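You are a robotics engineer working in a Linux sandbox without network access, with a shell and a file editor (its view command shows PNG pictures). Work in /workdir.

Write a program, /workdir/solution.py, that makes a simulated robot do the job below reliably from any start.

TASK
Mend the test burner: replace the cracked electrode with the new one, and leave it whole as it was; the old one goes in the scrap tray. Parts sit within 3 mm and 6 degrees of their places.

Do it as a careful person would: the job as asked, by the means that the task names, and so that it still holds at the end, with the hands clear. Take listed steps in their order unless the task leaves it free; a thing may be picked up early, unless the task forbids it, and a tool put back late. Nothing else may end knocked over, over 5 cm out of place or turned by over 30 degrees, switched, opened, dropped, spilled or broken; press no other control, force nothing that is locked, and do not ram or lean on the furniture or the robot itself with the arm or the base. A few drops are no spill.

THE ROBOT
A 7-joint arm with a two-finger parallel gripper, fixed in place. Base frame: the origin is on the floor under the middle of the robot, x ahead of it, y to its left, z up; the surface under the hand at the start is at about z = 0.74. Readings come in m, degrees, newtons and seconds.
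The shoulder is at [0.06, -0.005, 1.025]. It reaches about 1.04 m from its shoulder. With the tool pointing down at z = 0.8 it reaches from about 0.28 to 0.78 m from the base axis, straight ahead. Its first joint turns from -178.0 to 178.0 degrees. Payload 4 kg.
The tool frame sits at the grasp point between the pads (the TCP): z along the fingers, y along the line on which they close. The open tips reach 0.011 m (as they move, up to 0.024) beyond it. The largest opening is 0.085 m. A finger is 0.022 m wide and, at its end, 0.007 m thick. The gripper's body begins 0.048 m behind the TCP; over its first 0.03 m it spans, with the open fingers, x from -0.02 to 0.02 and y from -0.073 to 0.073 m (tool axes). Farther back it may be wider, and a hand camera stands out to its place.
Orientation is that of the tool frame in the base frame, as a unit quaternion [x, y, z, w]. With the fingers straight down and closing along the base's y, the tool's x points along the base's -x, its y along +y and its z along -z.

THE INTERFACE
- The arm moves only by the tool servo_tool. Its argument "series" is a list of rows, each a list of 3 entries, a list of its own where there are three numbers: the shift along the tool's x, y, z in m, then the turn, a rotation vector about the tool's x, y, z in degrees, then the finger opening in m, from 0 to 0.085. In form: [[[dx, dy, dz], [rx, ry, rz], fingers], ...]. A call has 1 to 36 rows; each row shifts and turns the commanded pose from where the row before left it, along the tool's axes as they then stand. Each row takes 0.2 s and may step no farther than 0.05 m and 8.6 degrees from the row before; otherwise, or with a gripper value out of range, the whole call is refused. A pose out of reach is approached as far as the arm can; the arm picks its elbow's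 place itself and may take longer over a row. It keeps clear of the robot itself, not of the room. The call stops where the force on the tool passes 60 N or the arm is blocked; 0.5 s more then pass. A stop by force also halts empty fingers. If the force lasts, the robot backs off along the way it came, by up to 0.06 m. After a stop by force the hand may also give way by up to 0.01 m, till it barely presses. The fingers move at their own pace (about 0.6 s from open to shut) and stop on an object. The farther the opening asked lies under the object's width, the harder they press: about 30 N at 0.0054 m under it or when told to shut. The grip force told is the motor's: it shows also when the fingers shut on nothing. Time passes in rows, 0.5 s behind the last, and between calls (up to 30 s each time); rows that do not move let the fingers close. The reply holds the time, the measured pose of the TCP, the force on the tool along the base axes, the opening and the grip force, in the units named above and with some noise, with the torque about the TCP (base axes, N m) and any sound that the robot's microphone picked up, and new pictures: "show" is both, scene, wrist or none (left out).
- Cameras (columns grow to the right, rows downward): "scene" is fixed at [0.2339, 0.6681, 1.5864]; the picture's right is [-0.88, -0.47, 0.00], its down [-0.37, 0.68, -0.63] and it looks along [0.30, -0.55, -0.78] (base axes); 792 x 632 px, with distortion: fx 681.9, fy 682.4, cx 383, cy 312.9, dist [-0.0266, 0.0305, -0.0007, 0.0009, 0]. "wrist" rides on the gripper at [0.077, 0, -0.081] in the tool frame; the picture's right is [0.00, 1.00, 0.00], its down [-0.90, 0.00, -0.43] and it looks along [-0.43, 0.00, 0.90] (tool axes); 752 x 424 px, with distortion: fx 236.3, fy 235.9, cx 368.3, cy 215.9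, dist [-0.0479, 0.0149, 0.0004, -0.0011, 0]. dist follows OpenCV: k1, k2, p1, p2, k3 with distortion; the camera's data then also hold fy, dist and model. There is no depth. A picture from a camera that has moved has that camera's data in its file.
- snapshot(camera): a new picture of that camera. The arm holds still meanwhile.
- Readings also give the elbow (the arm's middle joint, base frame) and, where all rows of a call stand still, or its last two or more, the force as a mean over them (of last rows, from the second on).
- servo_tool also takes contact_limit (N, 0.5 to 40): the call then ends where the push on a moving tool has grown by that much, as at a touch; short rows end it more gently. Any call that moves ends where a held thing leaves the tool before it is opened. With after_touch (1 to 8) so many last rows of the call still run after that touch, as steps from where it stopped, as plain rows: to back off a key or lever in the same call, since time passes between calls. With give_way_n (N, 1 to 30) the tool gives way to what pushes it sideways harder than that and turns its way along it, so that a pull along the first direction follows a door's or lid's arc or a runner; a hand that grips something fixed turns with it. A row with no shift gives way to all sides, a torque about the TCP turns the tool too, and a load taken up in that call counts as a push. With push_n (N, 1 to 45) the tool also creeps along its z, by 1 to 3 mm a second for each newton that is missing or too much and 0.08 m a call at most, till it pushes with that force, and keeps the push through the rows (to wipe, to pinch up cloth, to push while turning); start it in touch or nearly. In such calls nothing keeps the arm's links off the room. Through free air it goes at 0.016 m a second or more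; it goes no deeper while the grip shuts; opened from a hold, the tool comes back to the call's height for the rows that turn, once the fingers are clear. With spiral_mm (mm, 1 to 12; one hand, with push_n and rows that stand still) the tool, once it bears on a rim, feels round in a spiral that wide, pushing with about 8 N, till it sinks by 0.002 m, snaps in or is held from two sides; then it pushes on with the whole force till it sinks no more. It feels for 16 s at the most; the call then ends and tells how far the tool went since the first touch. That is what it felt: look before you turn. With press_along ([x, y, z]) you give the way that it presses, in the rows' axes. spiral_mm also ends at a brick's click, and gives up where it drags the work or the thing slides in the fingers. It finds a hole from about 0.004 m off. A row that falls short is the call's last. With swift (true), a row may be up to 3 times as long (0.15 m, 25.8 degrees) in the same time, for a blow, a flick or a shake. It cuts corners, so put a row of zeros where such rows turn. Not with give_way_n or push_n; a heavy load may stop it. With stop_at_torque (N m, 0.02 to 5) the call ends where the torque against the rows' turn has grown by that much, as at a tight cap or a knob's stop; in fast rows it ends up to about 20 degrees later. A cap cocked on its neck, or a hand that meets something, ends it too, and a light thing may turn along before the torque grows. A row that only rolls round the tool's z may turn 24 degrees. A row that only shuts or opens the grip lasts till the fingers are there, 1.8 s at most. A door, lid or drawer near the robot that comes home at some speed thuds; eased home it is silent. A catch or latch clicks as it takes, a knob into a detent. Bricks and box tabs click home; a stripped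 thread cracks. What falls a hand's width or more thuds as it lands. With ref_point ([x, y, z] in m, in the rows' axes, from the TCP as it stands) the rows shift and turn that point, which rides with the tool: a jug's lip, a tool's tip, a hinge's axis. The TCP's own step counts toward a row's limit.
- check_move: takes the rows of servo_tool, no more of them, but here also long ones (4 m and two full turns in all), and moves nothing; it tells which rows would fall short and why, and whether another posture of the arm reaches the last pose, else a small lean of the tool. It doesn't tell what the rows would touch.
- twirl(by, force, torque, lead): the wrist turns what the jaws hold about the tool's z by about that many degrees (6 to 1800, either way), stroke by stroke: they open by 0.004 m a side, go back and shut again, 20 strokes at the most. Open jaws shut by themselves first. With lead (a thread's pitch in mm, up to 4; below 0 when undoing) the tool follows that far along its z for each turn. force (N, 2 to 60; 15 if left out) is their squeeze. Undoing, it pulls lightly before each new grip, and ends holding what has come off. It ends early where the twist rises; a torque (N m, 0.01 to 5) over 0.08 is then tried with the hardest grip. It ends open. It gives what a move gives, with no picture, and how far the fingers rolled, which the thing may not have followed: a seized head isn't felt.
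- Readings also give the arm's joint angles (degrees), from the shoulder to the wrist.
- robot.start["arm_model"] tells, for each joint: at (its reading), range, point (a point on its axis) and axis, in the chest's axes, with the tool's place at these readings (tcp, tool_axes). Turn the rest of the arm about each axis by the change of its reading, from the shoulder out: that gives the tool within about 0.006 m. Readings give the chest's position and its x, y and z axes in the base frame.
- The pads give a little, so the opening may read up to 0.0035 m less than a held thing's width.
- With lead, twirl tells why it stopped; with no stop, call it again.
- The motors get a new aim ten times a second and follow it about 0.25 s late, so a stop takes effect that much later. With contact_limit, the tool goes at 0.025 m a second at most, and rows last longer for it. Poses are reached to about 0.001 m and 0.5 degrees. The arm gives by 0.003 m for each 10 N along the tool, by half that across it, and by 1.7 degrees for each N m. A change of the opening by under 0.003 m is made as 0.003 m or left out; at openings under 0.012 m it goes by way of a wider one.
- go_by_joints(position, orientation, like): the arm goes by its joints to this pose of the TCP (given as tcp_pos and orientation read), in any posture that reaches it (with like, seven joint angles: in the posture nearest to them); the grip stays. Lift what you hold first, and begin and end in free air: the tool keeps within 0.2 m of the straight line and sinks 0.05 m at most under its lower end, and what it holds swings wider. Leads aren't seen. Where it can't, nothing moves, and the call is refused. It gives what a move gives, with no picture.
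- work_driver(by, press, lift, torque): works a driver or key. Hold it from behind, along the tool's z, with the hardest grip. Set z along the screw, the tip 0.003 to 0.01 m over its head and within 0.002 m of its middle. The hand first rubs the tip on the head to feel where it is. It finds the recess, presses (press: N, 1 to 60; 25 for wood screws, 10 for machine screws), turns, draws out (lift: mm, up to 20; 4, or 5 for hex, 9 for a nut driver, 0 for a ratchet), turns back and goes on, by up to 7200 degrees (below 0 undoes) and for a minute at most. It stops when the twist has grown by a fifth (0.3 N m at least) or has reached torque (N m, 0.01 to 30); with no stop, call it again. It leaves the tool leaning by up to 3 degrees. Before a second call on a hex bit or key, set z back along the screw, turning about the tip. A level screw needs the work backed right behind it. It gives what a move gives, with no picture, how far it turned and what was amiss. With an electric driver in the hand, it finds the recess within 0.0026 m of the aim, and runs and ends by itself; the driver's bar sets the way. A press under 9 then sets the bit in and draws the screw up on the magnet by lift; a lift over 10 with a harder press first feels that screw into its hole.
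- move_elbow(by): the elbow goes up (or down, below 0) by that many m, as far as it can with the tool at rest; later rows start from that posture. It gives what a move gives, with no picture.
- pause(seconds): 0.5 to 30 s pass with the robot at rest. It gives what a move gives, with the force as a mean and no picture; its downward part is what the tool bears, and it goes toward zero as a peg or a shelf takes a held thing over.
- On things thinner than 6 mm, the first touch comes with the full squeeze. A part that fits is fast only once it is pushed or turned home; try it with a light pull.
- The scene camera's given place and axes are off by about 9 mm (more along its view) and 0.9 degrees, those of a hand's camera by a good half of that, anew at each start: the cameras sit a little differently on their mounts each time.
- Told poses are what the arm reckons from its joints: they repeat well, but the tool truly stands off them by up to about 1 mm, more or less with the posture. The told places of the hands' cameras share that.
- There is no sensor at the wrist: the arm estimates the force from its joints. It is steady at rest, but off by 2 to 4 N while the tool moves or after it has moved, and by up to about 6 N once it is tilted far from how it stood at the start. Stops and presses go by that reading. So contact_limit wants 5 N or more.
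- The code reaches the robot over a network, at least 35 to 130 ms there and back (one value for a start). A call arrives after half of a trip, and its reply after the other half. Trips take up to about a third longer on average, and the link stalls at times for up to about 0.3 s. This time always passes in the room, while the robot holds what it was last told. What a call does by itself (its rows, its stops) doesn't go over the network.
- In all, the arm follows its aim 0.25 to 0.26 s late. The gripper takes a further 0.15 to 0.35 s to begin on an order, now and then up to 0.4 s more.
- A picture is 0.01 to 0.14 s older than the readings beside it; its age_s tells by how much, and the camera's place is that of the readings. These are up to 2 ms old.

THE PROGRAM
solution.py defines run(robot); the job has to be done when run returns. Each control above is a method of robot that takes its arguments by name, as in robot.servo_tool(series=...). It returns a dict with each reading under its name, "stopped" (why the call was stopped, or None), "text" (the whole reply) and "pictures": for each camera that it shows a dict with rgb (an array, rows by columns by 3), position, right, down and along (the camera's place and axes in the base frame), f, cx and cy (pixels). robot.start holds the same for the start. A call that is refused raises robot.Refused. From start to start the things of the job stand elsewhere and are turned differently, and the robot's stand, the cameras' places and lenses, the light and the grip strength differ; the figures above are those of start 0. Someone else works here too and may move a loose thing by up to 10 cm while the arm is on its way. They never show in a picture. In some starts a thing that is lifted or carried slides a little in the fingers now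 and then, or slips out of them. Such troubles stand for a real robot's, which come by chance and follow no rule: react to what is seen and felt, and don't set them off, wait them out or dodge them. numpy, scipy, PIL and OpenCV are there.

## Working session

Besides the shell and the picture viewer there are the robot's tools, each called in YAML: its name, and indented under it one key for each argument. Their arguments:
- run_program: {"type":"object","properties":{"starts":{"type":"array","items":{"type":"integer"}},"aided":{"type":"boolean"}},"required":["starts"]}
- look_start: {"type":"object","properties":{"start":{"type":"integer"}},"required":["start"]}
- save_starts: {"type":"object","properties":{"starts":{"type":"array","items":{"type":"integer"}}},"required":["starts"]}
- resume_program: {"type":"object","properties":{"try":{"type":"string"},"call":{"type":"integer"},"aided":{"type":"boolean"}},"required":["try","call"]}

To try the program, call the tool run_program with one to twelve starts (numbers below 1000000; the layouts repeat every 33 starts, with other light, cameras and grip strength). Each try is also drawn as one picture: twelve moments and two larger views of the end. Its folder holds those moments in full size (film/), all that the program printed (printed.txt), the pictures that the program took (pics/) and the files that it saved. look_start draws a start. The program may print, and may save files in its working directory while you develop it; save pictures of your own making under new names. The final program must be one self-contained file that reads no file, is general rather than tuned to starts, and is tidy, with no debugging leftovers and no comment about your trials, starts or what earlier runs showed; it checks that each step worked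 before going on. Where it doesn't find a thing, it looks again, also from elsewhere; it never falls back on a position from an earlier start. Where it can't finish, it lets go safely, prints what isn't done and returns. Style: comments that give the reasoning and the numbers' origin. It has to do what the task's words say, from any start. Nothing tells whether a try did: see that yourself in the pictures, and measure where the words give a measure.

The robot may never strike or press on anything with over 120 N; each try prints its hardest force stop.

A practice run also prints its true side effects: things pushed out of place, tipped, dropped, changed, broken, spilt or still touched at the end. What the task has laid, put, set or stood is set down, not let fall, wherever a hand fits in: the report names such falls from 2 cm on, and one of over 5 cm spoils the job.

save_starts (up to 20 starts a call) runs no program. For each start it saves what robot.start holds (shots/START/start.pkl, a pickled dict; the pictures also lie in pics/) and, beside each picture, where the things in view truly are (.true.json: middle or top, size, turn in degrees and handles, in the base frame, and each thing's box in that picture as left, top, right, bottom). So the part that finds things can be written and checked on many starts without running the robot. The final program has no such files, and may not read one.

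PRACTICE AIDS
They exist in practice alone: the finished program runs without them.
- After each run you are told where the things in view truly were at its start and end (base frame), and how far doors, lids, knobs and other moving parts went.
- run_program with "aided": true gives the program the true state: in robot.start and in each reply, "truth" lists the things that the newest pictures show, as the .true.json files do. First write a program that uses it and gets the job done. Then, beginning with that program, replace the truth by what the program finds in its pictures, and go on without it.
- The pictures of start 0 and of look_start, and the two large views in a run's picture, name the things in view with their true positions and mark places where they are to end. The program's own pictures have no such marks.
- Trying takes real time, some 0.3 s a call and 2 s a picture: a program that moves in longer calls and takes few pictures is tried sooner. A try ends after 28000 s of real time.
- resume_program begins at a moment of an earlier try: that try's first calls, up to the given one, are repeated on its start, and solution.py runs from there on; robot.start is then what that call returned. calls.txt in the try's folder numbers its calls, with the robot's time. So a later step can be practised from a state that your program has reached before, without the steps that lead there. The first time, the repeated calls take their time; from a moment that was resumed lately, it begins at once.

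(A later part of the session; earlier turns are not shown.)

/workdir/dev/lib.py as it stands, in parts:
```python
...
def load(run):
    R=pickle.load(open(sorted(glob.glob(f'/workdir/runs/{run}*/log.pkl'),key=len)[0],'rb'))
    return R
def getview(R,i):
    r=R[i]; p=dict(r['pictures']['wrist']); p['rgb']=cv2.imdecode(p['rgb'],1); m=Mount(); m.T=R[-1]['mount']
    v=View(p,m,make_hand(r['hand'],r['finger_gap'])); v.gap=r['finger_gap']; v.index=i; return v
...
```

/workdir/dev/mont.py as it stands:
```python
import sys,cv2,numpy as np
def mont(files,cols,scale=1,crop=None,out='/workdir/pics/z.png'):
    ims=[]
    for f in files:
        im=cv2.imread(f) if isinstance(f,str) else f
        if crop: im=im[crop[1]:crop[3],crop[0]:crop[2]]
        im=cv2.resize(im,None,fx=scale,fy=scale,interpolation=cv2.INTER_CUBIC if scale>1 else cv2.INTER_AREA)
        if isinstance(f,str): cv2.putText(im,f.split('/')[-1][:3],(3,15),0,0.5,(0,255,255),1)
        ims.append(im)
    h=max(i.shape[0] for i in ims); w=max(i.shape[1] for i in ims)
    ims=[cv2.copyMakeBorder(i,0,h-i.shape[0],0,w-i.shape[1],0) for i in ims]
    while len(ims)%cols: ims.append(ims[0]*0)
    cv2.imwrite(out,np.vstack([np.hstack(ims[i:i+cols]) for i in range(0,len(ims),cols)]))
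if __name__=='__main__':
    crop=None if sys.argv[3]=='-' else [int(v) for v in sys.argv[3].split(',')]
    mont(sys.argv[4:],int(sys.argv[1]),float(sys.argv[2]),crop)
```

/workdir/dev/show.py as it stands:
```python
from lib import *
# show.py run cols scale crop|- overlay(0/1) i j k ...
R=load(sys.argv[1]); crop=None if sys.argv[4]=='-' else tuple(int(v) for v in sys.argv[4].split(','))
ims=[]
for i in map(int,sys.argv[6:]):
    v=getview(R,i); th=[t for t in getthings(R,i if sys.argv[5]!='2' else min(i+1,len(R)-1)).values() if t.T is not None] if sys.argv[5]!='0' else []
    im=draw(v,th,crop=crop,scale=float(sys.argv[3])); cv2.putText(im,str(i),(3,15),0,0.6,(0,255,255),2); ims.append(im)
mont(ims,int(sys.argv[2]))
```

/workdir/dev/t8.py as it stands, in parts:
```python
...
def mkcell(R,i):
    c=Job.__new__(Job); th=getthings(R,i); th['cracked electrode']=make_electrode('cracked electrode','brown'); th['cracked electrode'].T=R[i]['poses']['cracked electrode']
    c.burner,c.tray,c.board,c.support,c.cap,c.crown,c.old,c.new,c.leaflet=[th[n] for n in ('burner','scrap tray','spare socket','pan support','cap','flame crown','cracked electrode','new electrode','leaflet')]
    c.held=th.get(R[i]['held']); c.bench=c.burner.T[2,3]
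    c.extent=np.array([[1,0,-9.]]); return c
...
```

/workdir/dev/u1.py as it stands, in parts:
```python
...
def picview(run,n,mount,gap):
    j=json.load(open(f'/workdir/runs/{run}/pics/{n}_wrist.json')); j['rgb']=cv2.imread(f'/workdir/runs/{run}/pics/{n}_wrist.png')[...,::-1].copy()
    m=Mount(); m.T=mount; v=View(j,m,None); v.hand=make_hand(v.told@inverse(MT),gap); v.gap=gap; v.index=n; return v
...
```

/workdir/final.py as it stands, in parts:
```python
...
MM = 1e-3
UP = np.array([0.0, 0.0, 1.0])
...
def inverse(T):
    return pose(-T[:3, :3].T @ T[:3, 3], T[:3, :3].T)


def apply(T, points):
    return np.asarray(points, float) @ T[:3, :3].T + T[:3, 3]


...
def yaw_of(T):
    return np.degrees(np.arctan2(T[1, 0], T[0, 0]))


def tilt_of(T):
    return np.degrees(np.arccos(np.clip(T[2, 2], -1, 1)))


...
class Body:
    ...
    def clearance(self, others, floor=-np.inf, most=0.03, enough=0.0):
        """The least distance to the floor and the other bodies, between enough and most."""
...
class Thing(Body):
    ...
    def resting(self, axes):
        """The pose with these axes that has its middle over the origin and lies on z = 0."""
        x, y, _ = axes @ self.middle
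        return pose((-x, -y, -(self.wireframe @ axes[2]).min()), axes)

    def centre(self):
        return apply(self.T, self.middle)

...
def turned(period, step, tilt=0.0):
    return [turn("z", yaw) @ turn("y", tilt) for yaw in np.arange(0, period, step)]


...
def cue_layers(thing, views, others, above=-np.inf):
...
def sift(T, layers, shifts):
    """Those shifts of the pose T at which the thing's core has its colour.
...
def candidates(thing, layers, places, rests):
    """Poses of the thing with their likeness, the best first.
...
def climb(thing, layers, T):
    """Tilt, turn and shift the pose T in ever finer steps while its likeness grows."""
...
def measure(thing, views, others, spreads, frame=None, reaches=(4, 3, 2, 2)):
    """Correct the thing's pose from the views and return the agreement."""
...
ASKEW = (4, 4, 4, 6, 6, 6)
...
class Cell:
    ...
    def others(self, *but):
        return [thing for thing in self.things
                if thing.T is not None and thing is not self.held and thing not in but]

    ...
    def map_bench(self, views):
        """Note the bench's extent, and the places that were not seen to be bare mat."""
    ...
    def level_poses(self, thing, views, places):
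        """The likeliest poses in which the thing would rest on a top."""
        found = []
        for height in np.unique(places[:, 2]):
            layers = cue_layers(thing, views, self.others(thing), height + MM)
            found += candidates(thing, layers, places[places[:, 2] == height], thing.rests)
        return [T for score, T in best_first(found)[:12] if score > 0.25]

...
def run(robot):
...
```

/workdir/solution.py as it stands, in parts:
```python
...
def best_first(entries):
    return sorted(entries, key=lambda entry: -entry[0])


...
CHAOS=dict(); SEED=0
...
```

View /workdir/pics/z.png

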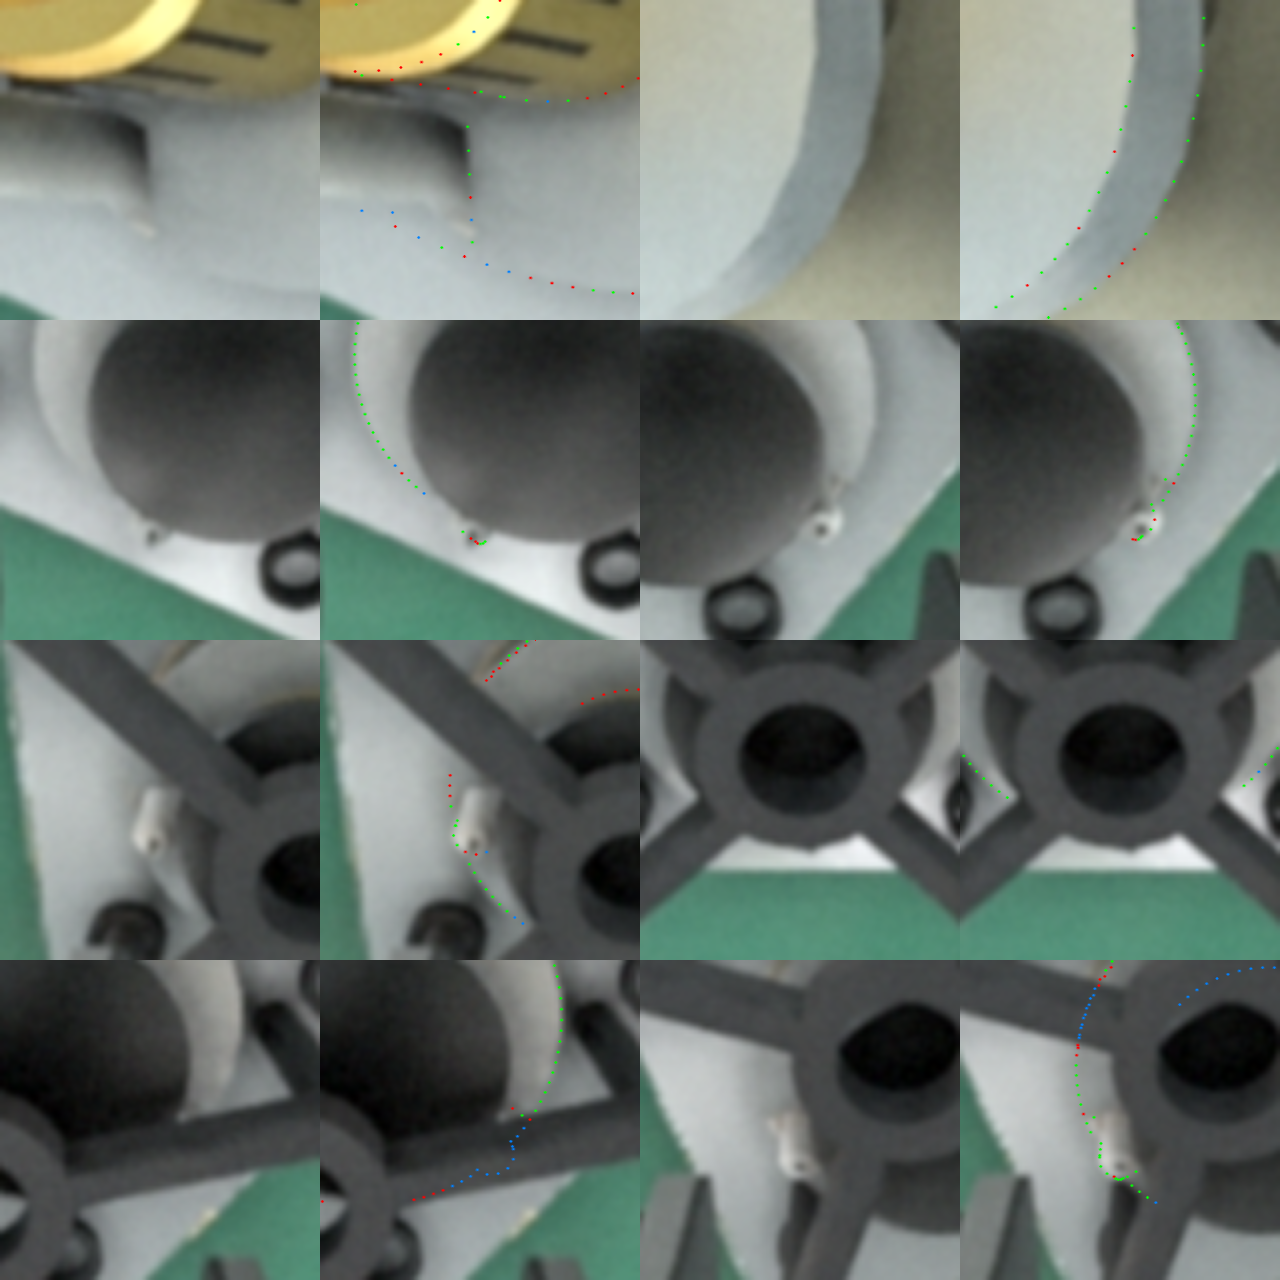

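```bash
cd /workdir; python3 - <<'E'
import glob,re,pickle,numpy as np
for f in sorted(glob.glob('runs/0[2-5]*/log.pkl')):
    txt=open(f.replace('.pkl','.txt')).read()
    R=pickle.load(open(f,'rb'))
    tr=[(i,{t['name']:t for t in r.get('truth',[]) if 'centre' in t},r) for i,r in enumerate(R)]
    seq=[]
    for i,T,r in tr:
        B=r['poses'].get('burner'); c=T.get('flame crown'); e=T.get('new electrode')
        if B is None or c is None or e is None: continue
        if np.hypot(*(np.array(c['centre'])[:2]-B[:2,3]))<0.003 and c['centre'][2]<0.7905 and np.hypot(*(np.array(e['centre'])[:2]-B[:2,3]))<0.035 and r['held']!='flame crown':
            seq.append((i,round((c['yaw']-np.round(np.degrees(np.arctan2(B[1,0],B[0,0]))/45)*45)%360-180),e['tilt']))
    if not seq: continue
    drops=[(m[2][:7],int(m[1])) for m in re.finditer(r'p(\d+) +CHAOS drop (\w+ ?[a-z]*)',txt)]+[('slip',int(m[1])) for m in re.finditer(r'p(\d+) +stopped:.*held thing left',txt)]
    drops=[d for d in drops if d[1]>=seq[0][0]]
    print(f.split('/')[1],'first',seq[0][1:],'last',seq[-1][1:],drops or '',end='\n' if drops else ' | ')
E
```

```text
020_start13 first (1, 0) last (1, 0)  | 020_start17 first (-1, 0) last (-1, 0) [('slip', 79)]
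020_start21 first (-2, 0) last (-2, 0)  | 020_start30 first (-1, 0) last (-1, 0)  | 020_start6 first (0, 0) last (-1, 0)  | 020_start7 first (1, 0) last (1, 0)  | 022_start21 first (-2, 0) last (-2, 0)  | 023_start17 first (0, 0) last (0, 0)  | 023_start22 first (0, 0) last (0, 0)  | 023_start23 first (-1, 0) last (-1, 0)  | 023_start25 first (-2, 0) last (-2, 0)  | 024_start31 first (-2, 0) last (-2, 0)  | 024_start33 first (0, 0) last (0, 0)  | 024_start34 first (-3, 0) last (-3, 0)  | 024_start36 first (-1, 0) last (-1, 0)  | 027_start27 first (2, 0) last (2, 0)  | 027_start31 first (-1, 0) last (-1, 0)  | 027_start38 first (-1, 0) last (-1, 0)  | 027_start39 first (-2, 0) last (-2, 0)  | 027_start40 first (-2, 0) last (-2, 0)  | 027_start41 first (-5, 0) last (-2, 0)  | 028_start35 first (2, 0) last (2, 0)  | 028_start37 first (-1, 0) last (-1, 0)  | 028_start42 first (0, 0) last (0, 0)  | 028_start43 first (-3, 0) last (-3, 0)  | 028_start44 first (0, 0) last (0, 0)  | 028_start45 first (-2, 0) last (-2, 0)  | 034_start46 first (-1, 0) last (-1, 0) [('pan sup', 58)]
034_start47 first (-1, 0) last (-1, 0)  | 034_start48 first (0, 0) last (0, 0)  | 034_start50 first (-2, 0) last (-2, 0)  | 034_start51 first (-1, 0) last (-1, 0) [('pan sup', 59), ('pan sup', 65)]
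035_start49 first (-1, 0) last (-1, 0)  | 039_start49 first (-1, 0) last (0, 0)  | 047_start175 first (-1, 0) last (-2, 0) [('slip', 67)]
047_start76 first (-1, 0) last (-1, 0)  | 048_start175 first (-1, 0) last (-1, 0)  | 048_start74 first (1, 0) last (1, 0)  | 048_start76 first (-2, 0) last (-2, 0)  | 048_start80 first (-3, 0) last (-3, 0)  | 049_start175 first (-1, 0) last (-1, 0) [('slip', 61)]
049_start22 first (-2, 0) last (-2, 0)  | 049_start57 first (-2, 0) last (-2, 0) [('slip', 57)]
049_start80 first (-1, 0) last (-1, 0) [('slip', 61)]
053_start212 first (1, 0) last (1, 0)  | 053_start213 first (-1, 0) last (-1, 0)  | 
```

```bash
cd /workdir/runs/052_start212; awk '{d=$2-p; p=$2; if (d>12) print $0, "gap", d}' calls.txt; ls pics/*wrist.png | xargs -n1 basename | sed 's/_wrist.png//' | tr '\n' ' '
```

```text
17 63.8 s servo_tool gap 23.2
25 115.4 s servo_tool gap 34.7
200 479.0 s servo_tool gap 32.3
204 516.4 s servo_tool gap 31.7
208 555.1 s servo_tool gap 32.7
212 593.2 s servo_tool gap 32.5
216 633.1 s servo_tool gap 33.9
220 673.6 s servo_tool gap 34.7
224 713.5 s servo_tool gap 33.9
000 007 011 015 018 021 024 027 029 032 037 040 043 045 050 052 055 063 065 068 070 074 077 079 087 091 093 095 100 102 105 112 115 117 119 124 126 129 137 139 141 143 148 150 152 160 162 166 168 172 174 176 184 186 190 192 196 198 202 209 211 215 217 221 223 230 232 235 237 240 242 245 247 250 252 255 257 260 262 265 267 271 273 276 283 285 
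```

View /workdir/runs/052_start212/film.png

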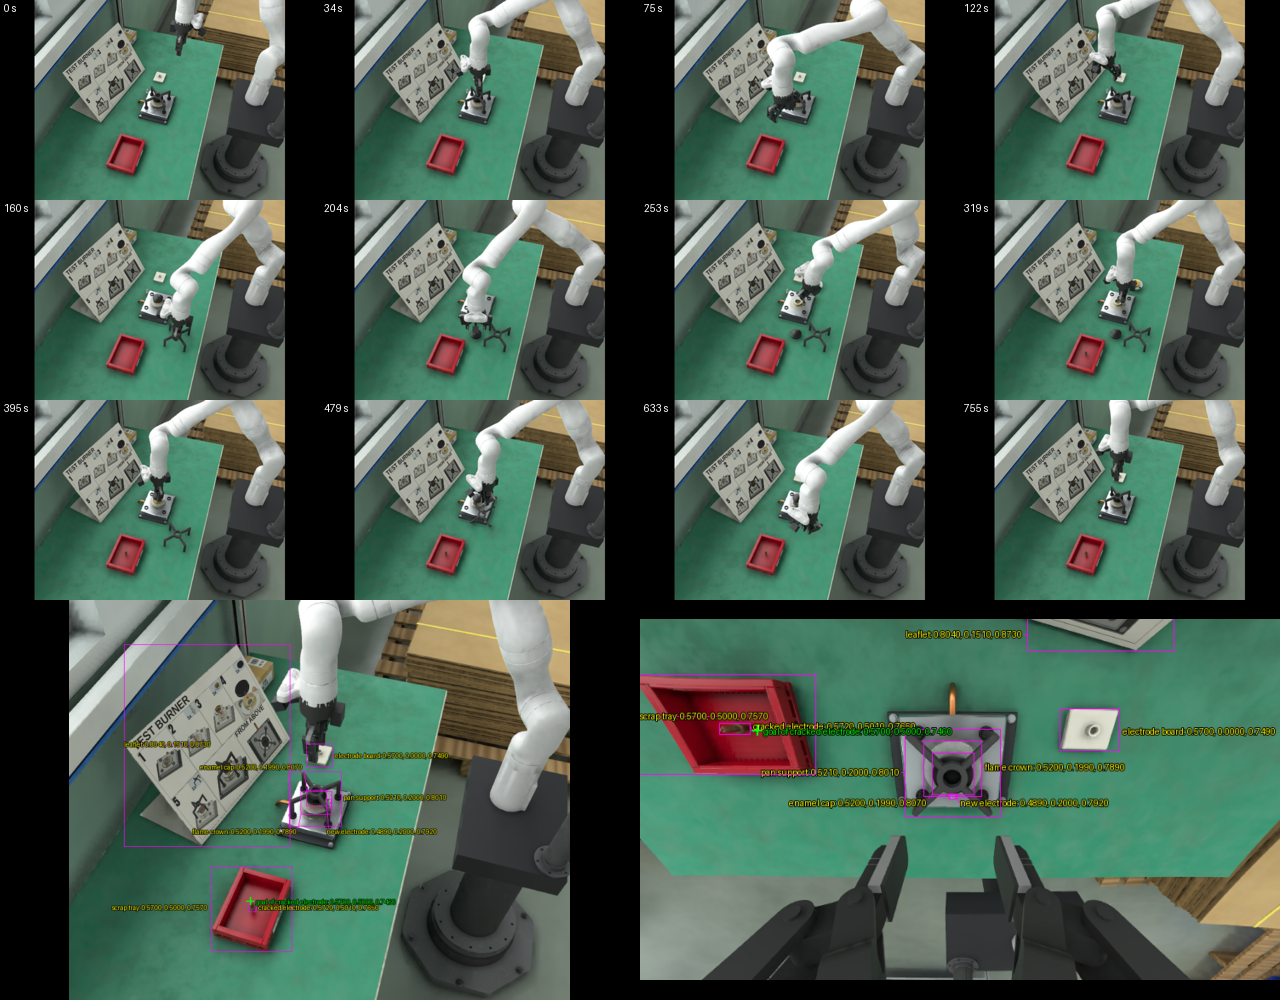

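```bash
cd /workdir/runs/052_start212/pics; python3 /workdir/dev/mont.py 3 0.6 - $(for n in 230 232 235 237 240 242 245 247 250 252 255 257 260 262 265; do echo ${n}_wrist.png; done)
```

```text
(no output)
```

View /workdir/pics/z.png

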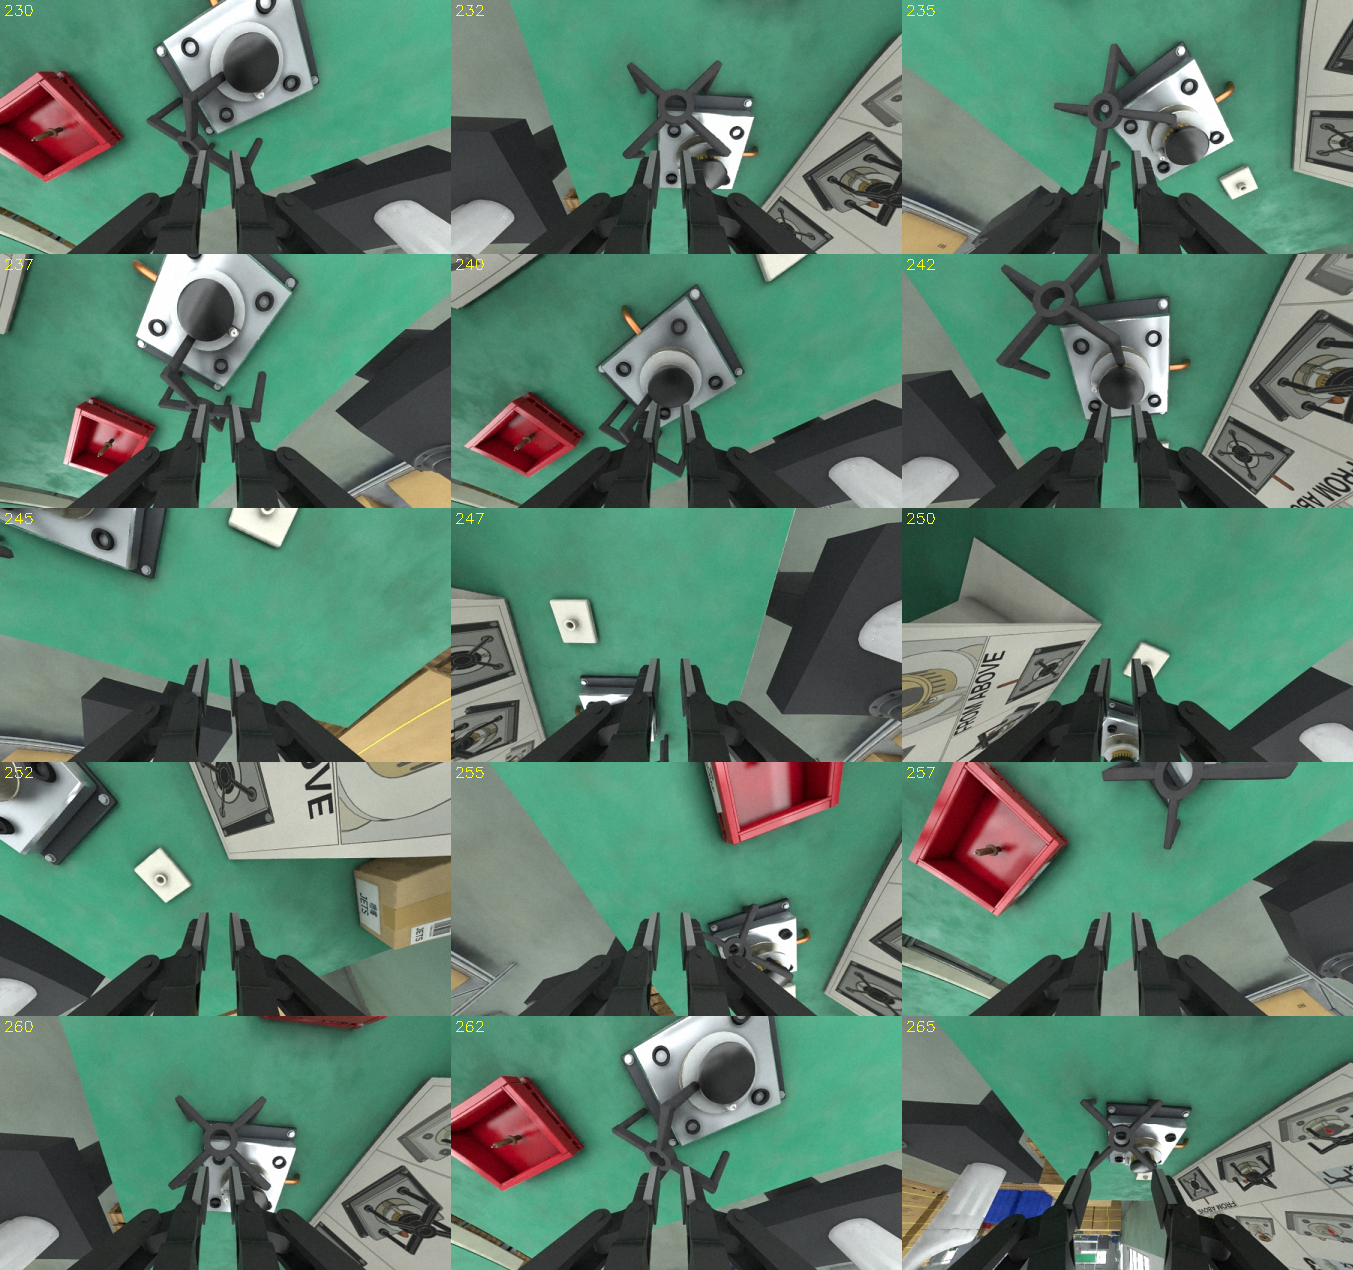

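```bash
cd /workdir/dev; cat t8.py | head -30; cat > u2.py <<'E'
from u1 import *
from t8 import mkcell
R=load('053_start212'); mount=R[-1]['mount']
c=mkcell(R,len(R)-1); c.map_bench([getview(R,k) for k in range(9)])
B=c.burner.T
def fmt(T):
    L=inverse(B)@T; return f"{L[:3,3]*1000} yaw={yaw_of(L):.0f} tilt={tilt_of(L):.0f}"
def pv(ns): return [picview('052_start212',n,mount,0.0145) for n in ns]
if __name__=='__main__':
  for ns in ([260,262],[230,232],[235,237],[240,242]):
    views=pv(ns); s=c.support; s.T=None; t=time.time()
    spot=apply(B,(-0.055,0.08,0))
    places=c.places(s,spot,0.2 if ns[0]!=260 else 0.04)
    lp=c.level_poses(s,views,places); t1=time.time()
    layers=cue_layers(s,views,[c.leaflet])
    P=np.vstack([places+r*UP for r in np.arange(0,0.045,2*s.grain)])
    cand=candidates(s,layers,P,s.rests); t2=time.time()
    print(ns,'level',len(lp),f'{t1-t:.0f}s cand {t2-t1:.0f}s')
    for sc,T in cand[:8]:
        sc2,T2=climb(s,layers,T); s.T=T2
        e=measure(s,views,c.others(s),ASKEW,reaches=(9,6,4,3,2,2))
        print(f'  {sc:.2f} {fmt(T)} -> {sc2:.2f} {fmt(T2)} -> {e:.2f} {fmt(s.T)} gap {s.clearance(c.others(s),c.bench,4*MM,-4*MM)*1000:.1f}')
E
export OMP_NUM_THREADS=1; python3 u2.py
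```

```text
from lib import *
def mkcell(R,i):
    c=Job.__new__(Job); th=getthings(R,i); th['cracked electrode']=make_electrode('cracked electrode','brown'); th['cracked electrode'].T=R[i]['poses']['cracked electrode']
    c.burner,c.tray,c.board,c.support,c.cap,c.crown,c.old,c.new,c.leaflet=[th[n] for n in ('burner','scrap tray','spare socket','pan support','cap','flame crown','cracked electrode','new electrode','leaflet')]
    c.held=th.get(R[i]['held']); c.bench=c.burner.T[2,3]
    c.extent=np.array([[1,0,-9.]]); return c
if __name__=='__main__':
  R=load('011')
  for ii in ([25,26],[27,28],[29,30]):
    c=mkcell(R,ii[0]); V=[getview(R,i) for i in ii]; t=c.crown; t.T=None; t0=time.time()
    ok=c.find(t,V,np.array([.5,.15,.74]),0.2,True)
    print(ok,time.time()-t0); 
    if ok: print(t.centre()*1000,tilt_of(t.T),measure(t,V,c.others(t),ASKEW),t.clearance(c.others(t),c.bench,.01,-.01))
Still running in the background as job /tmp/bash_jobs.1000/4921b6efb43c (pid 11749).
```

```bash
cat /tmp/bash_jobs.1000/4921b6efb43c/stdout | tail -n +14; cat /tmp/bash_jobs.1000/4921b6efb43c/stderr; top -bn1 | head -12
```

```text
top - 07:52:55 up 13:26,  0 users,  load average: 1.06, 0.92, 0.80
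Tasks: 83 total, 2 running, 81 sleep, 0 d-sleep, 0 stopped, 0 zombie
%Cpu(s): 51.2 us,  2.4 sy,  0.0 ni, 46.3 id,  0.0 wa,  0.0 hi,  0.0 si,  0.0 st 
MiB Mem :   3984.7 total,   3336.7 free,    577.0 used,    315.5 buff/cache     
MiB Swap:      0.0 total,      0.0 free,      0.0 used.   3407.8 avail Mem 

  PID USER      PR  NI    VIRT    RES    SHR S  %CPU  %MEM     TIME+ COMMAND
11754 agent     20   0  675284 300892  50592 R  98.8   7.4   9:46.68 python3.13
  441 root      20   0   41456  25556   5608 S   4.9   0.6   6:50.07 python3.13
    1 root      10 -10   67144  14240   9984 S   0.0   0.3   4:50.95 process_a+
    2 root      20   0       0      0      0 S   0.0   0.0   0:00.02 kthreadd
    3 root      20   0       0      0      0 S   0.0   0.0   0:00.00 pool_work+
```

```bash
cat /tmp/bash_jobs.1000/4921b6efb43c/stdout | tail -n +14; cat /tmp/bash_jobs.1000/4921b6efb43c/stderr
```

```text
[260, 262] level 0 3s cand 18s
  0.27 [-54.23  30.53 121.67] yaw=48 tilt=88 -> 0.26 [-54.23  31.53 120.67] yaw=48 tilt=88 -> 0.22 [-53.79  30.01 119.33] yaw=32 tilt=86 gap -2.5
  0.25 [-54.16  33.57 115.67] yaw=40 tilt=88 -> 0.30 [-55.66  32.07 115.17] yaw=40 tilt=88 -> 0.19 [-56.55  32.72 115.79] yaw=30 tilt=90 gap -3.9
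  0.22 [-22.31  47.8  121.67] yaw=152 tilt=88 -> 0.28 [-18.31  58.8  138.17] yaw=152 tilt=88 -> 0.16 [-18.63  58.99 139.27] yaw=172 tilt=88 gap 4.0
  0.22 [-33.55  26.23 109.67] yaw=144 tilt=88 -> 0.41 [-44.46  26.64 123.1 ] yaw=-0 tilt=104 -> 0.33 [-45.74  24.79 126.35] yaw=5 tilt=106 gap 4.0
  0.21 [-93.06  73.34 121.67] yaw=-16 tilt=88 -> 0.24 [-98.46  64.44 100.29] yaw=3 tilt=69 -> 0.13 [-98.43  64.52  99.93] yaw=0 tilt=68 gap 4.0
  0.21 [-53.64  39.98 109.67] yaw=32 tilt=88 -> 0.29 [-55.97  31.27 115.67] yaw=42 tilt=88 -> 0.18 [-57.36  30.64 115.7 ] yaw=28 tilt=89 gap -3.4
  0.20 [-46.   83.  104.5] yaw=-175 tilt=180 -> 0.41 [-45.5  125.94 113.92] yaw=-176 tilt=140 -> 0.49 [-47.19 122.38 117.13] yaw=-177 tilt=144 gap 4.0
  0.20 [-107.91   66.94   67.67] yaw=56 tilt=88 -> 0.28 [-116.3    80.97   81.72] yaw=-95 tilt=107 -> 0.16 [-116.88   78.59   80.58] yaw=-96 tilt=106 gap -1.0
[230, 232] level 2 17s cand 190s
  0.28 [-53.64  15.98 121.67] yaw=32 tilt=88 -> 0.38 [-57.14  24.45 139.29] yaw=-60 tilt=90 -> 0.24 [-58.27  24.46 139.36] yaw=-78 tilt=91 gap 4.0
  0.26 [-46.  86.   8.] yaw=5 tilt=0 -> 0.72 [-43.79  58.72  30.34] yaw=4 tilt=36 -> 0.86 [-44.42  58.54  28.84] yaw=4 tilt=36 gap -1.3
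  0.25 [-35.68 151.33  55.67] yaw=-104 tilt=88 -> 0.26 [-49.49 152.23  48.17] yaw=-90 tilt=88 -> 0.15 [-50.53 150.99  50.58] yaw=1 tilt=90 gap -1.5
  0.24 [-42.94  -5.21 121.67] yaw=8 tilt=88 -> 0.33 [-39.94  -6.71 120.17] yaw=8 tilt=88 -> 0.19 [-38.77  -7.81 120.6 ] yaw=-2 tilt=87 gap 4.0
  0.23 [-63.16  36.57 103.67] yaw=40 tilt=88 -> 0.26 [-65.66  39.19 104.82] yaw=74 tilt=85 -> 0.18 [-65.81  38.08 105.21] yaw=84 tilt=85 gap -0.4
  0.22 [-43.  86.  14.] yaw=5 tilt=0 -> 0.72 [-43.79  58.72  30.34] yaw=4 tilt=36 -> 0.86 [-44.42  58.54  28.84] yaw=4 tilt=36 gap -1.3
  0.22 [ 64.69  31.18 115.67] yaw=-152 tilt=88 -> 0.23 [ 63.82  40.63 120.47] yaw=120 tilt=90 -> 0.18 [ 62.77  38.96 119.09] yaw=104 tilt=91 gap 4.0
  0.22 [-125.64   90.03   85.67] yaw=-32 tilt=88 -> 0.49 [-130.38   85.41   90.82] yaw=30 tilt=83 -> 0.28 [-129.68   83.68   93.44] yaw=34 tilt=84 gap 4.0
[235, 237] level 7 19s cand 195s
  0.28 [-101.9   114.07   79.67] yaw=-56 tilt=88 -> 0.29 [-100.11  113.83   91.67] yaw=-52 tilt=88 -> 0.20 [-100.12  115.45   94.59] yaw=141 tilt=92 gap 4.0
  0.27 [ 29.01 172.99  30.  ] yaw=15 tilt=0 -> 0.26 [ 32.57 189.63  25.74] yaw=11 tilt=13 -> 0.28 [ 30.91 177.56  26.42] yaw=13 tilt=6 gap -2.0
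  0.26 [-99.23 114.47  91.67] yaw=-48 tilt=88 -> 0.29 [-101.75  113.97   90.08] yaw=-151 tilt=91 -> 0.17 [-100.61  116.16   92.16] yaw=-178 tilt=92 gap 4.0
  0.26 [-37.  95.  42.] yaw=85 tilt=0 -> 0.33 [-57.32  90.78  42.32] yaw=89 tilt=20 -> 0.23 [-57.02  86.65  40.  ] yaw=91 tilt=20 gap -2.0
  0.26 [-95.25 122.18  91.67] yaw=-64 tilt=88 -> 0.27 [-98.27 114.96  90.17] yaw=-54 tilt=88 -> 0.20 [-99.2  114.53  94.48] yaw=-176 tilt=90 gap 4.0
  0.25 [-30.89  26.82 121.67] yaw=120 tilt=88 -> 0.33 [-31.39  33.03 122.23] yaw=-97 tilt=97 -> 0.21 [-30.89  33.04 121.27] yaw=-100 tilt=95 gap 4.0
  0.25 [-52.  86.   8.] yaw=85 tilt=0 -> 0.35 [-67.35  89.    16.82] yaw=85 tilt=20 -> 0.24 [-64.98  82.96  12.23] yaw=87 tilt=18 gap -8.0
  0.24 [ 23.01 166.99  42.  ] yaw=20 tilt=0 -> 0.28 [ 28.72 168.84  33.21] yaw=16 tilt=7 -> 0.30 [ 26.82 172.96  30.07] yaw=17 tilt=8 gap -6.8
[240, 242] level 12 21s cand 208s
  0.37 [-58.  86.  14.] yaw=75 tilt=0 -> 0.42 [-58.1   81.8    6.87] yaw=79 tilt=9 -> 0.30 [-53.84  72.98   8.58] yaw=83 tilt=19 gap -9.4
  0.34 [ 49.58 134.28  55.67] yaw=-168 tilt=88 -> 0.49 [ 49.58 133.34  54.11] yaw=119 tilt=89 -> 0.26 [ 53.33 128.25  55.01] yaw=126 tilt=89 gap -4.0
  0.33 [-57.06 104.67  49.67] yaw=16 tilt=88 -> 0.48 [-58.56 110.6   38.55] yaw=-71 tilt=90 -> 0.38 [-59.54 115.17  39.79] yaw=-114 tilt=92 gap -15.7
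  0.33 [ 59.16 119.88  67.67] yaw=176 tilt=88 -> 0.51 [ 49.58 132.83  54.75] yaw=115 tilt=89 -> 0.25 [ 53.33 128.09  55.39] yaw=123 tilt=89 gap -4.0
  0.32 [-30.99 176.    66.5 ] yaw=-110 tilt=180 -> 0.31 [-27.99 167.5   72.5 ] yaw=-110 tilt=180 -> 0.40 [-26.01 173.87  73.18] yaw=-113 tilt=178 gap 4.0
  0.31 [-58.  89.   8.] yaw=80 tilt=0 -> 0.43 [-57.5   83.34   2.67] yaw=80 tilt=6 -> 0.29 [-54.51  74.38   7.9 ] yaw=82 tilt=17 gap -8.5
  0.31 [ 53.16 133.1   55.67] yaw=-176 tilt=88 -> 0.52 [ 50.28 131.3   56.18] yaw=115 tilt=89 -> 0.27 [ 54.56 126.66  57.18] yaw=118 tilt=88 gap -3.6
  0.31 [-55.62  97.7   49.67] yaw=24 tilt=88 -> 0.49 [-54.57 101.59  44.95] yaw=128 tilt=95 -> 0.29 [-54.81 103.53  43.44] yaw=129 tilt=96 gap -23.0
```

```bash
cd /workdir/dev; cat > u3.py <<'E'
from u2 import *
import cProfile,pstats
views=pv([240,242]); s=c.support; s.T=None
places=c.places(s,apply(B,(-0.055,0.08,0)),0.2)
layers=cue_layers(s,views,[c.leaflet])
P=np.vstack([places+r*UP for r in np.arange(0,0.045,2*s.grain)])
print(len(P),[len(sift(r,layers,P)) for r in s.rests[::20]])
cProfile.run('candidates(s,layers,P,s.rests[::20])','/tmp/prof'); pstats.Stats('/tmp/prof').sort_stats('tottime').print_stats(7)
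E
export OMP_NUM_THREADS=1; timeout 300 python3 -u u3.py | grep -v '^$' | cut -c1-150; cd ..; grep -h "choose pan support True" runs/0[2-4]*/log.txt -H | awk '{print}' | sed 's/  */ /g' | awk -F'tilt=' '$2+0>6' | cut -c6-150 | awk '{k=$1" "int(substr($0,index($0,"tilt=")+5)/4)} !s[k]++'
```

```text
109408 [20961, 21840, 19962, 26802, 21197]
Sun Dec 27 07:56:11 2026    /tmp/prof
         367238 function calls in 10.767 seconds
   Ordered by: internal time
   List reduced from 120 to 7 due to restriction <7>
   ncalls  tottime  percall  cumtime  percall filename:lineno(function)
      390    3.429    0.009    5.895    0.015 /workdir/dev/p4_vision.py:72(project)
     1276    2.147    0.002    2.148    0.002 /workdir/dev/p1_geometry.py:50(apply)
     3759    1.523    0.000    1.523    0.000 {remap}
      372    1.376    0.004    8.401    0.023 /workdir/dev/p4_vision.py:138(<genexpr>)
       66    0.380    0.006    9.646    0.146 /workdir/dev/p4_vision.py:129(likeness)
     7789    0.249    0.000    0.249    0.000 {method 'reduce' of 'numpy.ufunc' objects}
020_start17/log.txt: 113.7 c36 p12 choose pan support True uvz=[-69.09 88.2 16.26] yaw=0.8 tilt=13.8 ERR=[1.56 0.43 1.03] true yaw=-46.0 tilt=14
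022_start17/log.txt: 109.7 c36 p12 choose pan support True uvz=[-69.07 94.06 16.35] yaw=3.4 tilt=19.4 ERR=[1.02 0.15 0.03] true yaw=-42.0 tilt=19
024_start31/log.txt: 121.8 c37 p12 choose pan support True uvz=[ 8.2 28.23 30.99] yaw=-13.8 tilt=20.4 ERR=[-0.06 -0.08 -0.29] true yaw=-62.0 tilt
034_start48/log.txt: 116.5 c36 p12 choose pan support True uvz=[-98.67 99.22 16.16] yaw=0.0 tilt=19.1 ERR=[-0.11 1.13 0.28] true yaw=-45.0 tilt=1
034_start50/log.txt: 123.2 c36 p12 choose pan support True uvz=[-87.74 100.18 16.41] yaw=2.7 tilt=19.4 ERR=[0.62 0.92 0.1 ] true yaw=-42.0 tilt=1
035_start49/log.txt: 194.1 c46 p16 choose pan support True uvz=[-30.73 38.16 16.76] yaw=38.6 tilt=19.1 ERR=[0.13 0.13 0.56] true yaw=-51.0 tilt=1
037_start49/log.txt: 123.3 c4 p1 choose pan support True uvz=[-164.58 107.97 60.78] yaw=-119.7 tilt=180.0 ERR=[0.38 0. 0.55] true yaw=-120.0 tilt
037_start49/log.txt: 206.3 c33 p10 choose pan support True uvz=[-129.43 159.75 49.81] yaw=87.5 tilt=87.7 ERR=[0.24 0.05 0.05] true yaw=180.0 tilt
037_start49/log.txt:1015.4 c253 p90 choose pan support True uvz=[-132.26 120.34 49.84] yaw=88.5 tilt=87.8 ERR=[-0.25 0.64 0.01] true yaw=180.0 ti
037_start49/log.txt:1056.3 c264 p94 choose pan support True uvz=[-132.41 118.34 49.93] yaw=88.2 tilt=87.9 ERR=[0.42 0.65 0.09] true yaw=180.0 til
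037_start49/log.txt:1093.5 c275 p98 choose pan support True uvz=[-132.4 116.82 49.96] yaw=89.2 tilt=87.8 ERR=[0.41 0.13 0.15] true yaw=-180.0 til
037_start49/log.txt:1133.9 c286 p102 choose pan support True uvz=[-132.49 115.47 49.71] yaw=88.0 tilt=87.9 ERR=[ 0.28 0.78 -0.14] true yaw=180.0 
037_start49/log.txt:1173.2 c297 p106 choose pan support True uvz=[-132.53 112.98 49.88] yaw=88.3 tilt=87.9 ERR=[0.24 0.29 0.01] true yaw=180.0 ti
037_start49/log.txt:1219.4 c308 p110 choose pan support True uvz=[-132.68 110.52 49.87] yaw=88.2 tilt=87.9 ERR=[0.12 0.83 0.02] true yaw=180.0 ti
037_start49/log.txt:1262.5 c319 p114 choose pan support True uvz=[-132.67 109.07 49.73] yaw=89.0 tilt=87.8 ERR=[ 0.08 0.38 -0.08] true yaw=180.0 
037_start49/log.txt:1300.2 c330 p118 choose pan support True uvz=[-132.6 107.36 49.75] yaw=89.0 tilt=87.8 ERR=[-0.01 0.66 -0.08] true yaw=-180.0 
037_start49/log.txt:1341.8 c341 p122 choose pan support True uvz=[-132.74 105.96 49.72] yaw=88.9 tilt=87.8 ERR=[-0.19 0.26 -0.07] true yaw=-180.0
038_start49/log.txt: 123.0 c4 p1 choose pan support True uvz=[-164.58 108. 60.8 ] yaw=-119.7 tilt=180.0 ERR=[0.37 0.04 0.57] true yaw=-120.0 tilt
038_start49/log.txt: 147.2 c8 p3 choose pan support True uvz=[-164.77 108.49 60.46] yaw=-119.7 tilt=179.9 ERR=[0.15 0.55 0.23] true yaw=-120.0 ti
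038_start49/log.txt: 207.0 c33 p10 choose pan support True uvz=[-129.74 159.4 49.76] yaw=88.0 tilt=87.7 ERR=[-0.02 0.71 -0. ] true yaw=180.0 tilt
039_start49/log.txt: 123.2 c4 p1 choose pan support True uvz=[-164.61 108.13 60.7 ] yaw=-119.7 tilt=180.0 ERR=[0.34 0.17 0.47] true yaw=-120.0 ti
039_start49/log.txt: 147.3 c8 p3 choose pan support True uvz=[-164.73 108.53 60.2 ] yaw=-119.8 tilt=179.9 ERR=[ 0.24 0.61 -0.03] true yaw=-120.0 
039_start49/log.txt: 208.5 c33 p10 choose pan support True uvz=[-130.2 159.41 49.95] yaw=86.9 tilt=87.7 ERR=[-0.03 0.72 0.2 ] true yaw=179.0 tilt
```

```bash
cd /workdir/dev; cat > u4.py <<'E'
from u1 import *
from t8 import mkcell
def case(k):
    if k<5:
        R=load('053_start212'); c=mkcell(R,len(R)-1); c.map_bench([getview(R,i) for i in range(9)])
        ns=[[230,232],[235,237],[240,242],[255,257],[260,262]][k]
        V=[picview('052_start212',n,R[-1]['mount'],0.0145) for n in ns]
        return c,V,apply(c.burner.T,(-0.0444,0.076,0.0533)),f'212{ns}'
    if k==5:
        R=load('053_start213'); c=mkcell(R,len(R)-1); c.map_bench([getview(R,i) for i in range(9)])
        return c,[picview('052_start213',n,R[-1]['mount'],0.05) for n in (246,248)],apply(c.burner.T,(-0.005,0.005,0.065)),'213'
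    run,i=[('020_start17',12),('022_start17',12),('024_start31',12),('034_start48',12),('034_start50',12),('035_start49',16)][k-6]
    R=load(run); c=mkcell(R,i); c.map_bench([getview(R,j) for j in range(7)])
    c.support.T=R[i+1]['poses']['pan support']; m=c.support.centre()
    return c,[getview(R,i-1),getview(R,i)],m,run
LEANS=[axes@spin for tilt,step in ((18,60),(36,30)) for axes in turned(360,step,tilt) for spin in turned(90,11.25)]
if __name__=='__main__':
  for k in map(int,sys.argv[1:]):
    c,V,m,name=case(k); s=c.support; s.T=None; t=time.time(); B=c.burner.T
    s.grain*=2; places=c.places(s,m+[0.011,0.017,0],0.14); s.grain/=2
    layers=cue_layers(s,V,[c.leaflet])
    P=np.vstack([places+r*UP for r in np.arange(0,0.045,2*s.grain)])
    cand=candidates(s,layers,P,s.rests+[s.resting(a) for a in LEANS]); out=[]
    t=time.time()-t
    for sc,T in cand[:8]:
        sc2,s.T=climb(s,layers,T)
        e=measure(s,V,c.others(s),ASKEW,reaches=(9,6,4,3,2,2))
        out.append(f'{sc:.2f}/t{tilt_of(T):.0f}>{e:.2f}/t{tilt_of(s.T):.0f}/d{np.linalg.norm(s.centre()-m)*1000:.0f}')
    print(name,f'{t:.0f}s',' '.join(out),flush=True)
E
export OMP_NUM_THREADS=1; (timeout 570 python3 -u u4.py 0 2 4 6 8 10 > /tmp/a.txt 2>&1 &  timeout 570 python3 -u u4.py 1 3 5 7 9 11 > /tmp/b.txt 2>&1; wait); cat /tmp/a.txt /tmp/b.txt
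```

```text
212[230, 232] 64s 0.37/t36>0.87/t36/d1 0.31/t18>0.33/t23/d8 0.29/t88>0.19/t86/d111 0.27/t36>0.15/t43/d89 0.27/t36>0.11/t45/d132 0.25/t36>0.24/t39/d122 0.25/t36>0.25/t36/d127 0.24/t36>0.18/t46/d84
212[240, 242] 77s 0.41/t36>0.93/t36/d1 0.38/t88>0.29/t88/d84 0.34/t0>0.29/t18/d20 0.34/t18>0.44/t22/d97 0.33/t88>0.27/t88/d84 0.32/t0>0.29/t19/d20 0.32/t88>0.27/t88/d83 0.32/t18>0.42/t24/d6
212[260, 262] 77s 0.37/t36>0.90/t36/d1 0.27/t36>0.22/t41/d117 0.26/t36>0.12/t35/d108 0.26/t18>0.90/t36/d1 0.26/t36>0.15/t37/d109 0.26/t36>0.21/t37/d76 0.25/t18>0.35/t26/d7 0.25/t18>0.18/t23/d54
020_start17 43s 0.66/t18>0.95/t14/d0 0.38/t0>0.95/t14/d0 0.37/t18>0.95/t14/d0 0.37/t0>0.95/t14/d0 0.32/t18>0.27/t21/d15 0.31/t36>0.95/t14/d0 0.31/t18>0.95/t14/d0 0.30/t18>0.31/t14/d13
024_start31 47s 0.26/t36>0.22/t34/d112 0.26/t88>0.27/t79/d82 0.26/t0>0.85/t20/d0 0.25/t88>0.33/t78/d84 0.25/t36>0.20/t40/d100 0.25/t36>0.22/t34/d115 0.24/t36>0.22/t33/d55 0.23/t36>0.21/t38/d95
034_start50 33s 0.44/t0>0.95/t19/d0 0.40/t36>0.95/t19/d0 0.38/t0>0.95/t19/d0 0.35/t36>0.32/t20/d10 0.33/t18>0.30/t23/d15 0.33/t18>0.94/t19/d0 0.32/t18>0.94/t19/d0 0.30/t18>0.30/t23/d15
212[235, 237] 66s 0.45/t36>0.83/t36/d1 0.32/t36>0.26/t52/d99 0.29/t36>0.16/t42/d86 0.29/t18>0.83/t36/d1 0.26/t18>0.83/t36/d1 0.26/t18>0.25/t19/d19 0.25/t0>0.32/t27/d105 0.25/t88>0.23/t98/d56
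212[255, 257] 38s 0.30/t36>0.56/t28/d6 0.29/t18>0.55/t28/d6 0.28/t180>0.36/t161/d45 0.27/t18>0.59/t34/d5 0.27/t18>0.17/t18/d14 0.25/t36>0.54/t40/d5 0.24/t18>0.32/t20/d23 0.24/t36>0.27/t44/d63
213 68s 0.36/t0>0.88/t0/d19 0.29/t0>0.88/t0/d19 0.26/t18>0.19/t21/d103 0.24/t18>0.23/t12/d104 0.24/t88>0.32/t88/d57 0.24/t180>0.50/t179/d19 0.24/t88>0.28/t90/d45 0.23/t18>0.24/t13/d93
022_start17 46s 0.38/t0>0.94/t19/d0 0.35/t18>0.95/t19/d0 0.33/t18>0.95/t19/d0 0.31/t36>0.95/t19/d0 0.30/t18>0.30/t23/d15 0.29/t0>0.94/t19/d0 0.29/t88>0.37/t87/d98 0.28/t18>0.28/t22/d15
034_start48 37s 0.62/t18>0.96/t19/d0 0.43/t18>0.96/t19/d0 0.39/t0>0.96/t19/d0 0.39/t36>0.96/t19/d0 0.32/t36>0.96/t19/d0 0.31/t18>0.96/t19/d0 0.31/t0>0.29/t3/d114 0.31/t0>0.96/t19/d0
035_start49 64s 0.26/t88>0.29/t92/d88 0.24/t36>0.18/t39/d77 0.24/t36>0.08/t38/d88 0.24/t36>0.22/t41/d60 0.23/t180>0.56/t161/d49 0.23/t88>0.18/t88/d60 0.22/t36>0.20/t36/d66 0.22/t88>0.26/t85/d67
```

```bash
cd /workdir; cp dev/cand_051.py solution.py; cd dev; cat > u5.py <<'E'
from u4 import *
for k in map(int,sys.argv[1:]):
    c,V,m,name=case(k); s=c.support; s.T=None; t=time.time(); B=c.burner.T
    s.grain*=2; places=c.places(s,m+[0.011,0.017,0],0.14); s.grain/=2
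    layers=cue_layers(s,V,[c.leaflet])
    P=np.vstack([places+r*UP for r in np.arange(0,0.045,2*s.grain)])
    cand=candidates(s,layers,P,s.rests+[s.resting(a) for a in LEANS]); out=[]
    t1=time.time()
    cl=[(*climb(s,layers,T),i) for i,(sc,T) in enumerate(cand[:24])]; t2=time.time()
    for sc,s.T,i in best_first(cl)[:6]:
        e=measure(s,V,c.others(s),ASKEW,reaches=(9,6,4,3,2,2))
        out.append(f'#{i}:{sc:.2f}>{e:.2f}/t{tilt_of(s.T):.0f}/d{np.linalg.norm(s.centre()-m)*1000:.0f}')
    print(name,f'{t1-t:.0f}s+{t2-t1:.0f}s',' '.join(out),flush=True)
E
export OMP_NUM_THREADS=1; (timeout 560 python3 -u u5.py 11 3 > /tmp/a.txt 2>&1 &  timeout 560 python3 -u u5.py 8 5 > /tmp/b.txt 2>&1; wait); cat /tmp/a.txt /tmp/b.txt; python3 show.py 035_start49 2 0.85 - 2 15 16
```

```text
035_start49 50s+20s #17:0.61>0.88/t19/d0 #4:0.49>0.56/t161/d49 #16:0.35>0.24/t19/d27 #20:0.33>0.15/t86/d80 #12:0.33>0.29/t15/d14 #6:0.31>0.20/t36/d66
212[255, 257] 34s+22s #1:0.57>0.55/t28/d6 #8:0.57>0.55/t28/d6 #0:0.56>0.56/t28/d6 #14:0.55>0.70/t32/d3 #13:0.52>0.88/t36/d2 #3:0.48>0.59/t34/d5
024_start31 42s+19s #2:0.47>0.85/t20/d0 #3:0.44>0.33/t78/d84 #0:0.36>0.22/t34/d112 #5:0.35>0.22/t34/d115 #20:0.34>0.54/t161/d49 #17:0.33>0.26/t88/d64
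213 52s+18s #1:0.48>0.88/t0/d19 #0:0.48>0.88/t0/d19 #4:0.35>0.32/t88/d57 #3:0.35>0.23/t12/d104 #9:0.34>0.24/t92/d90 #18:0.34>0.32/t8/d91
```

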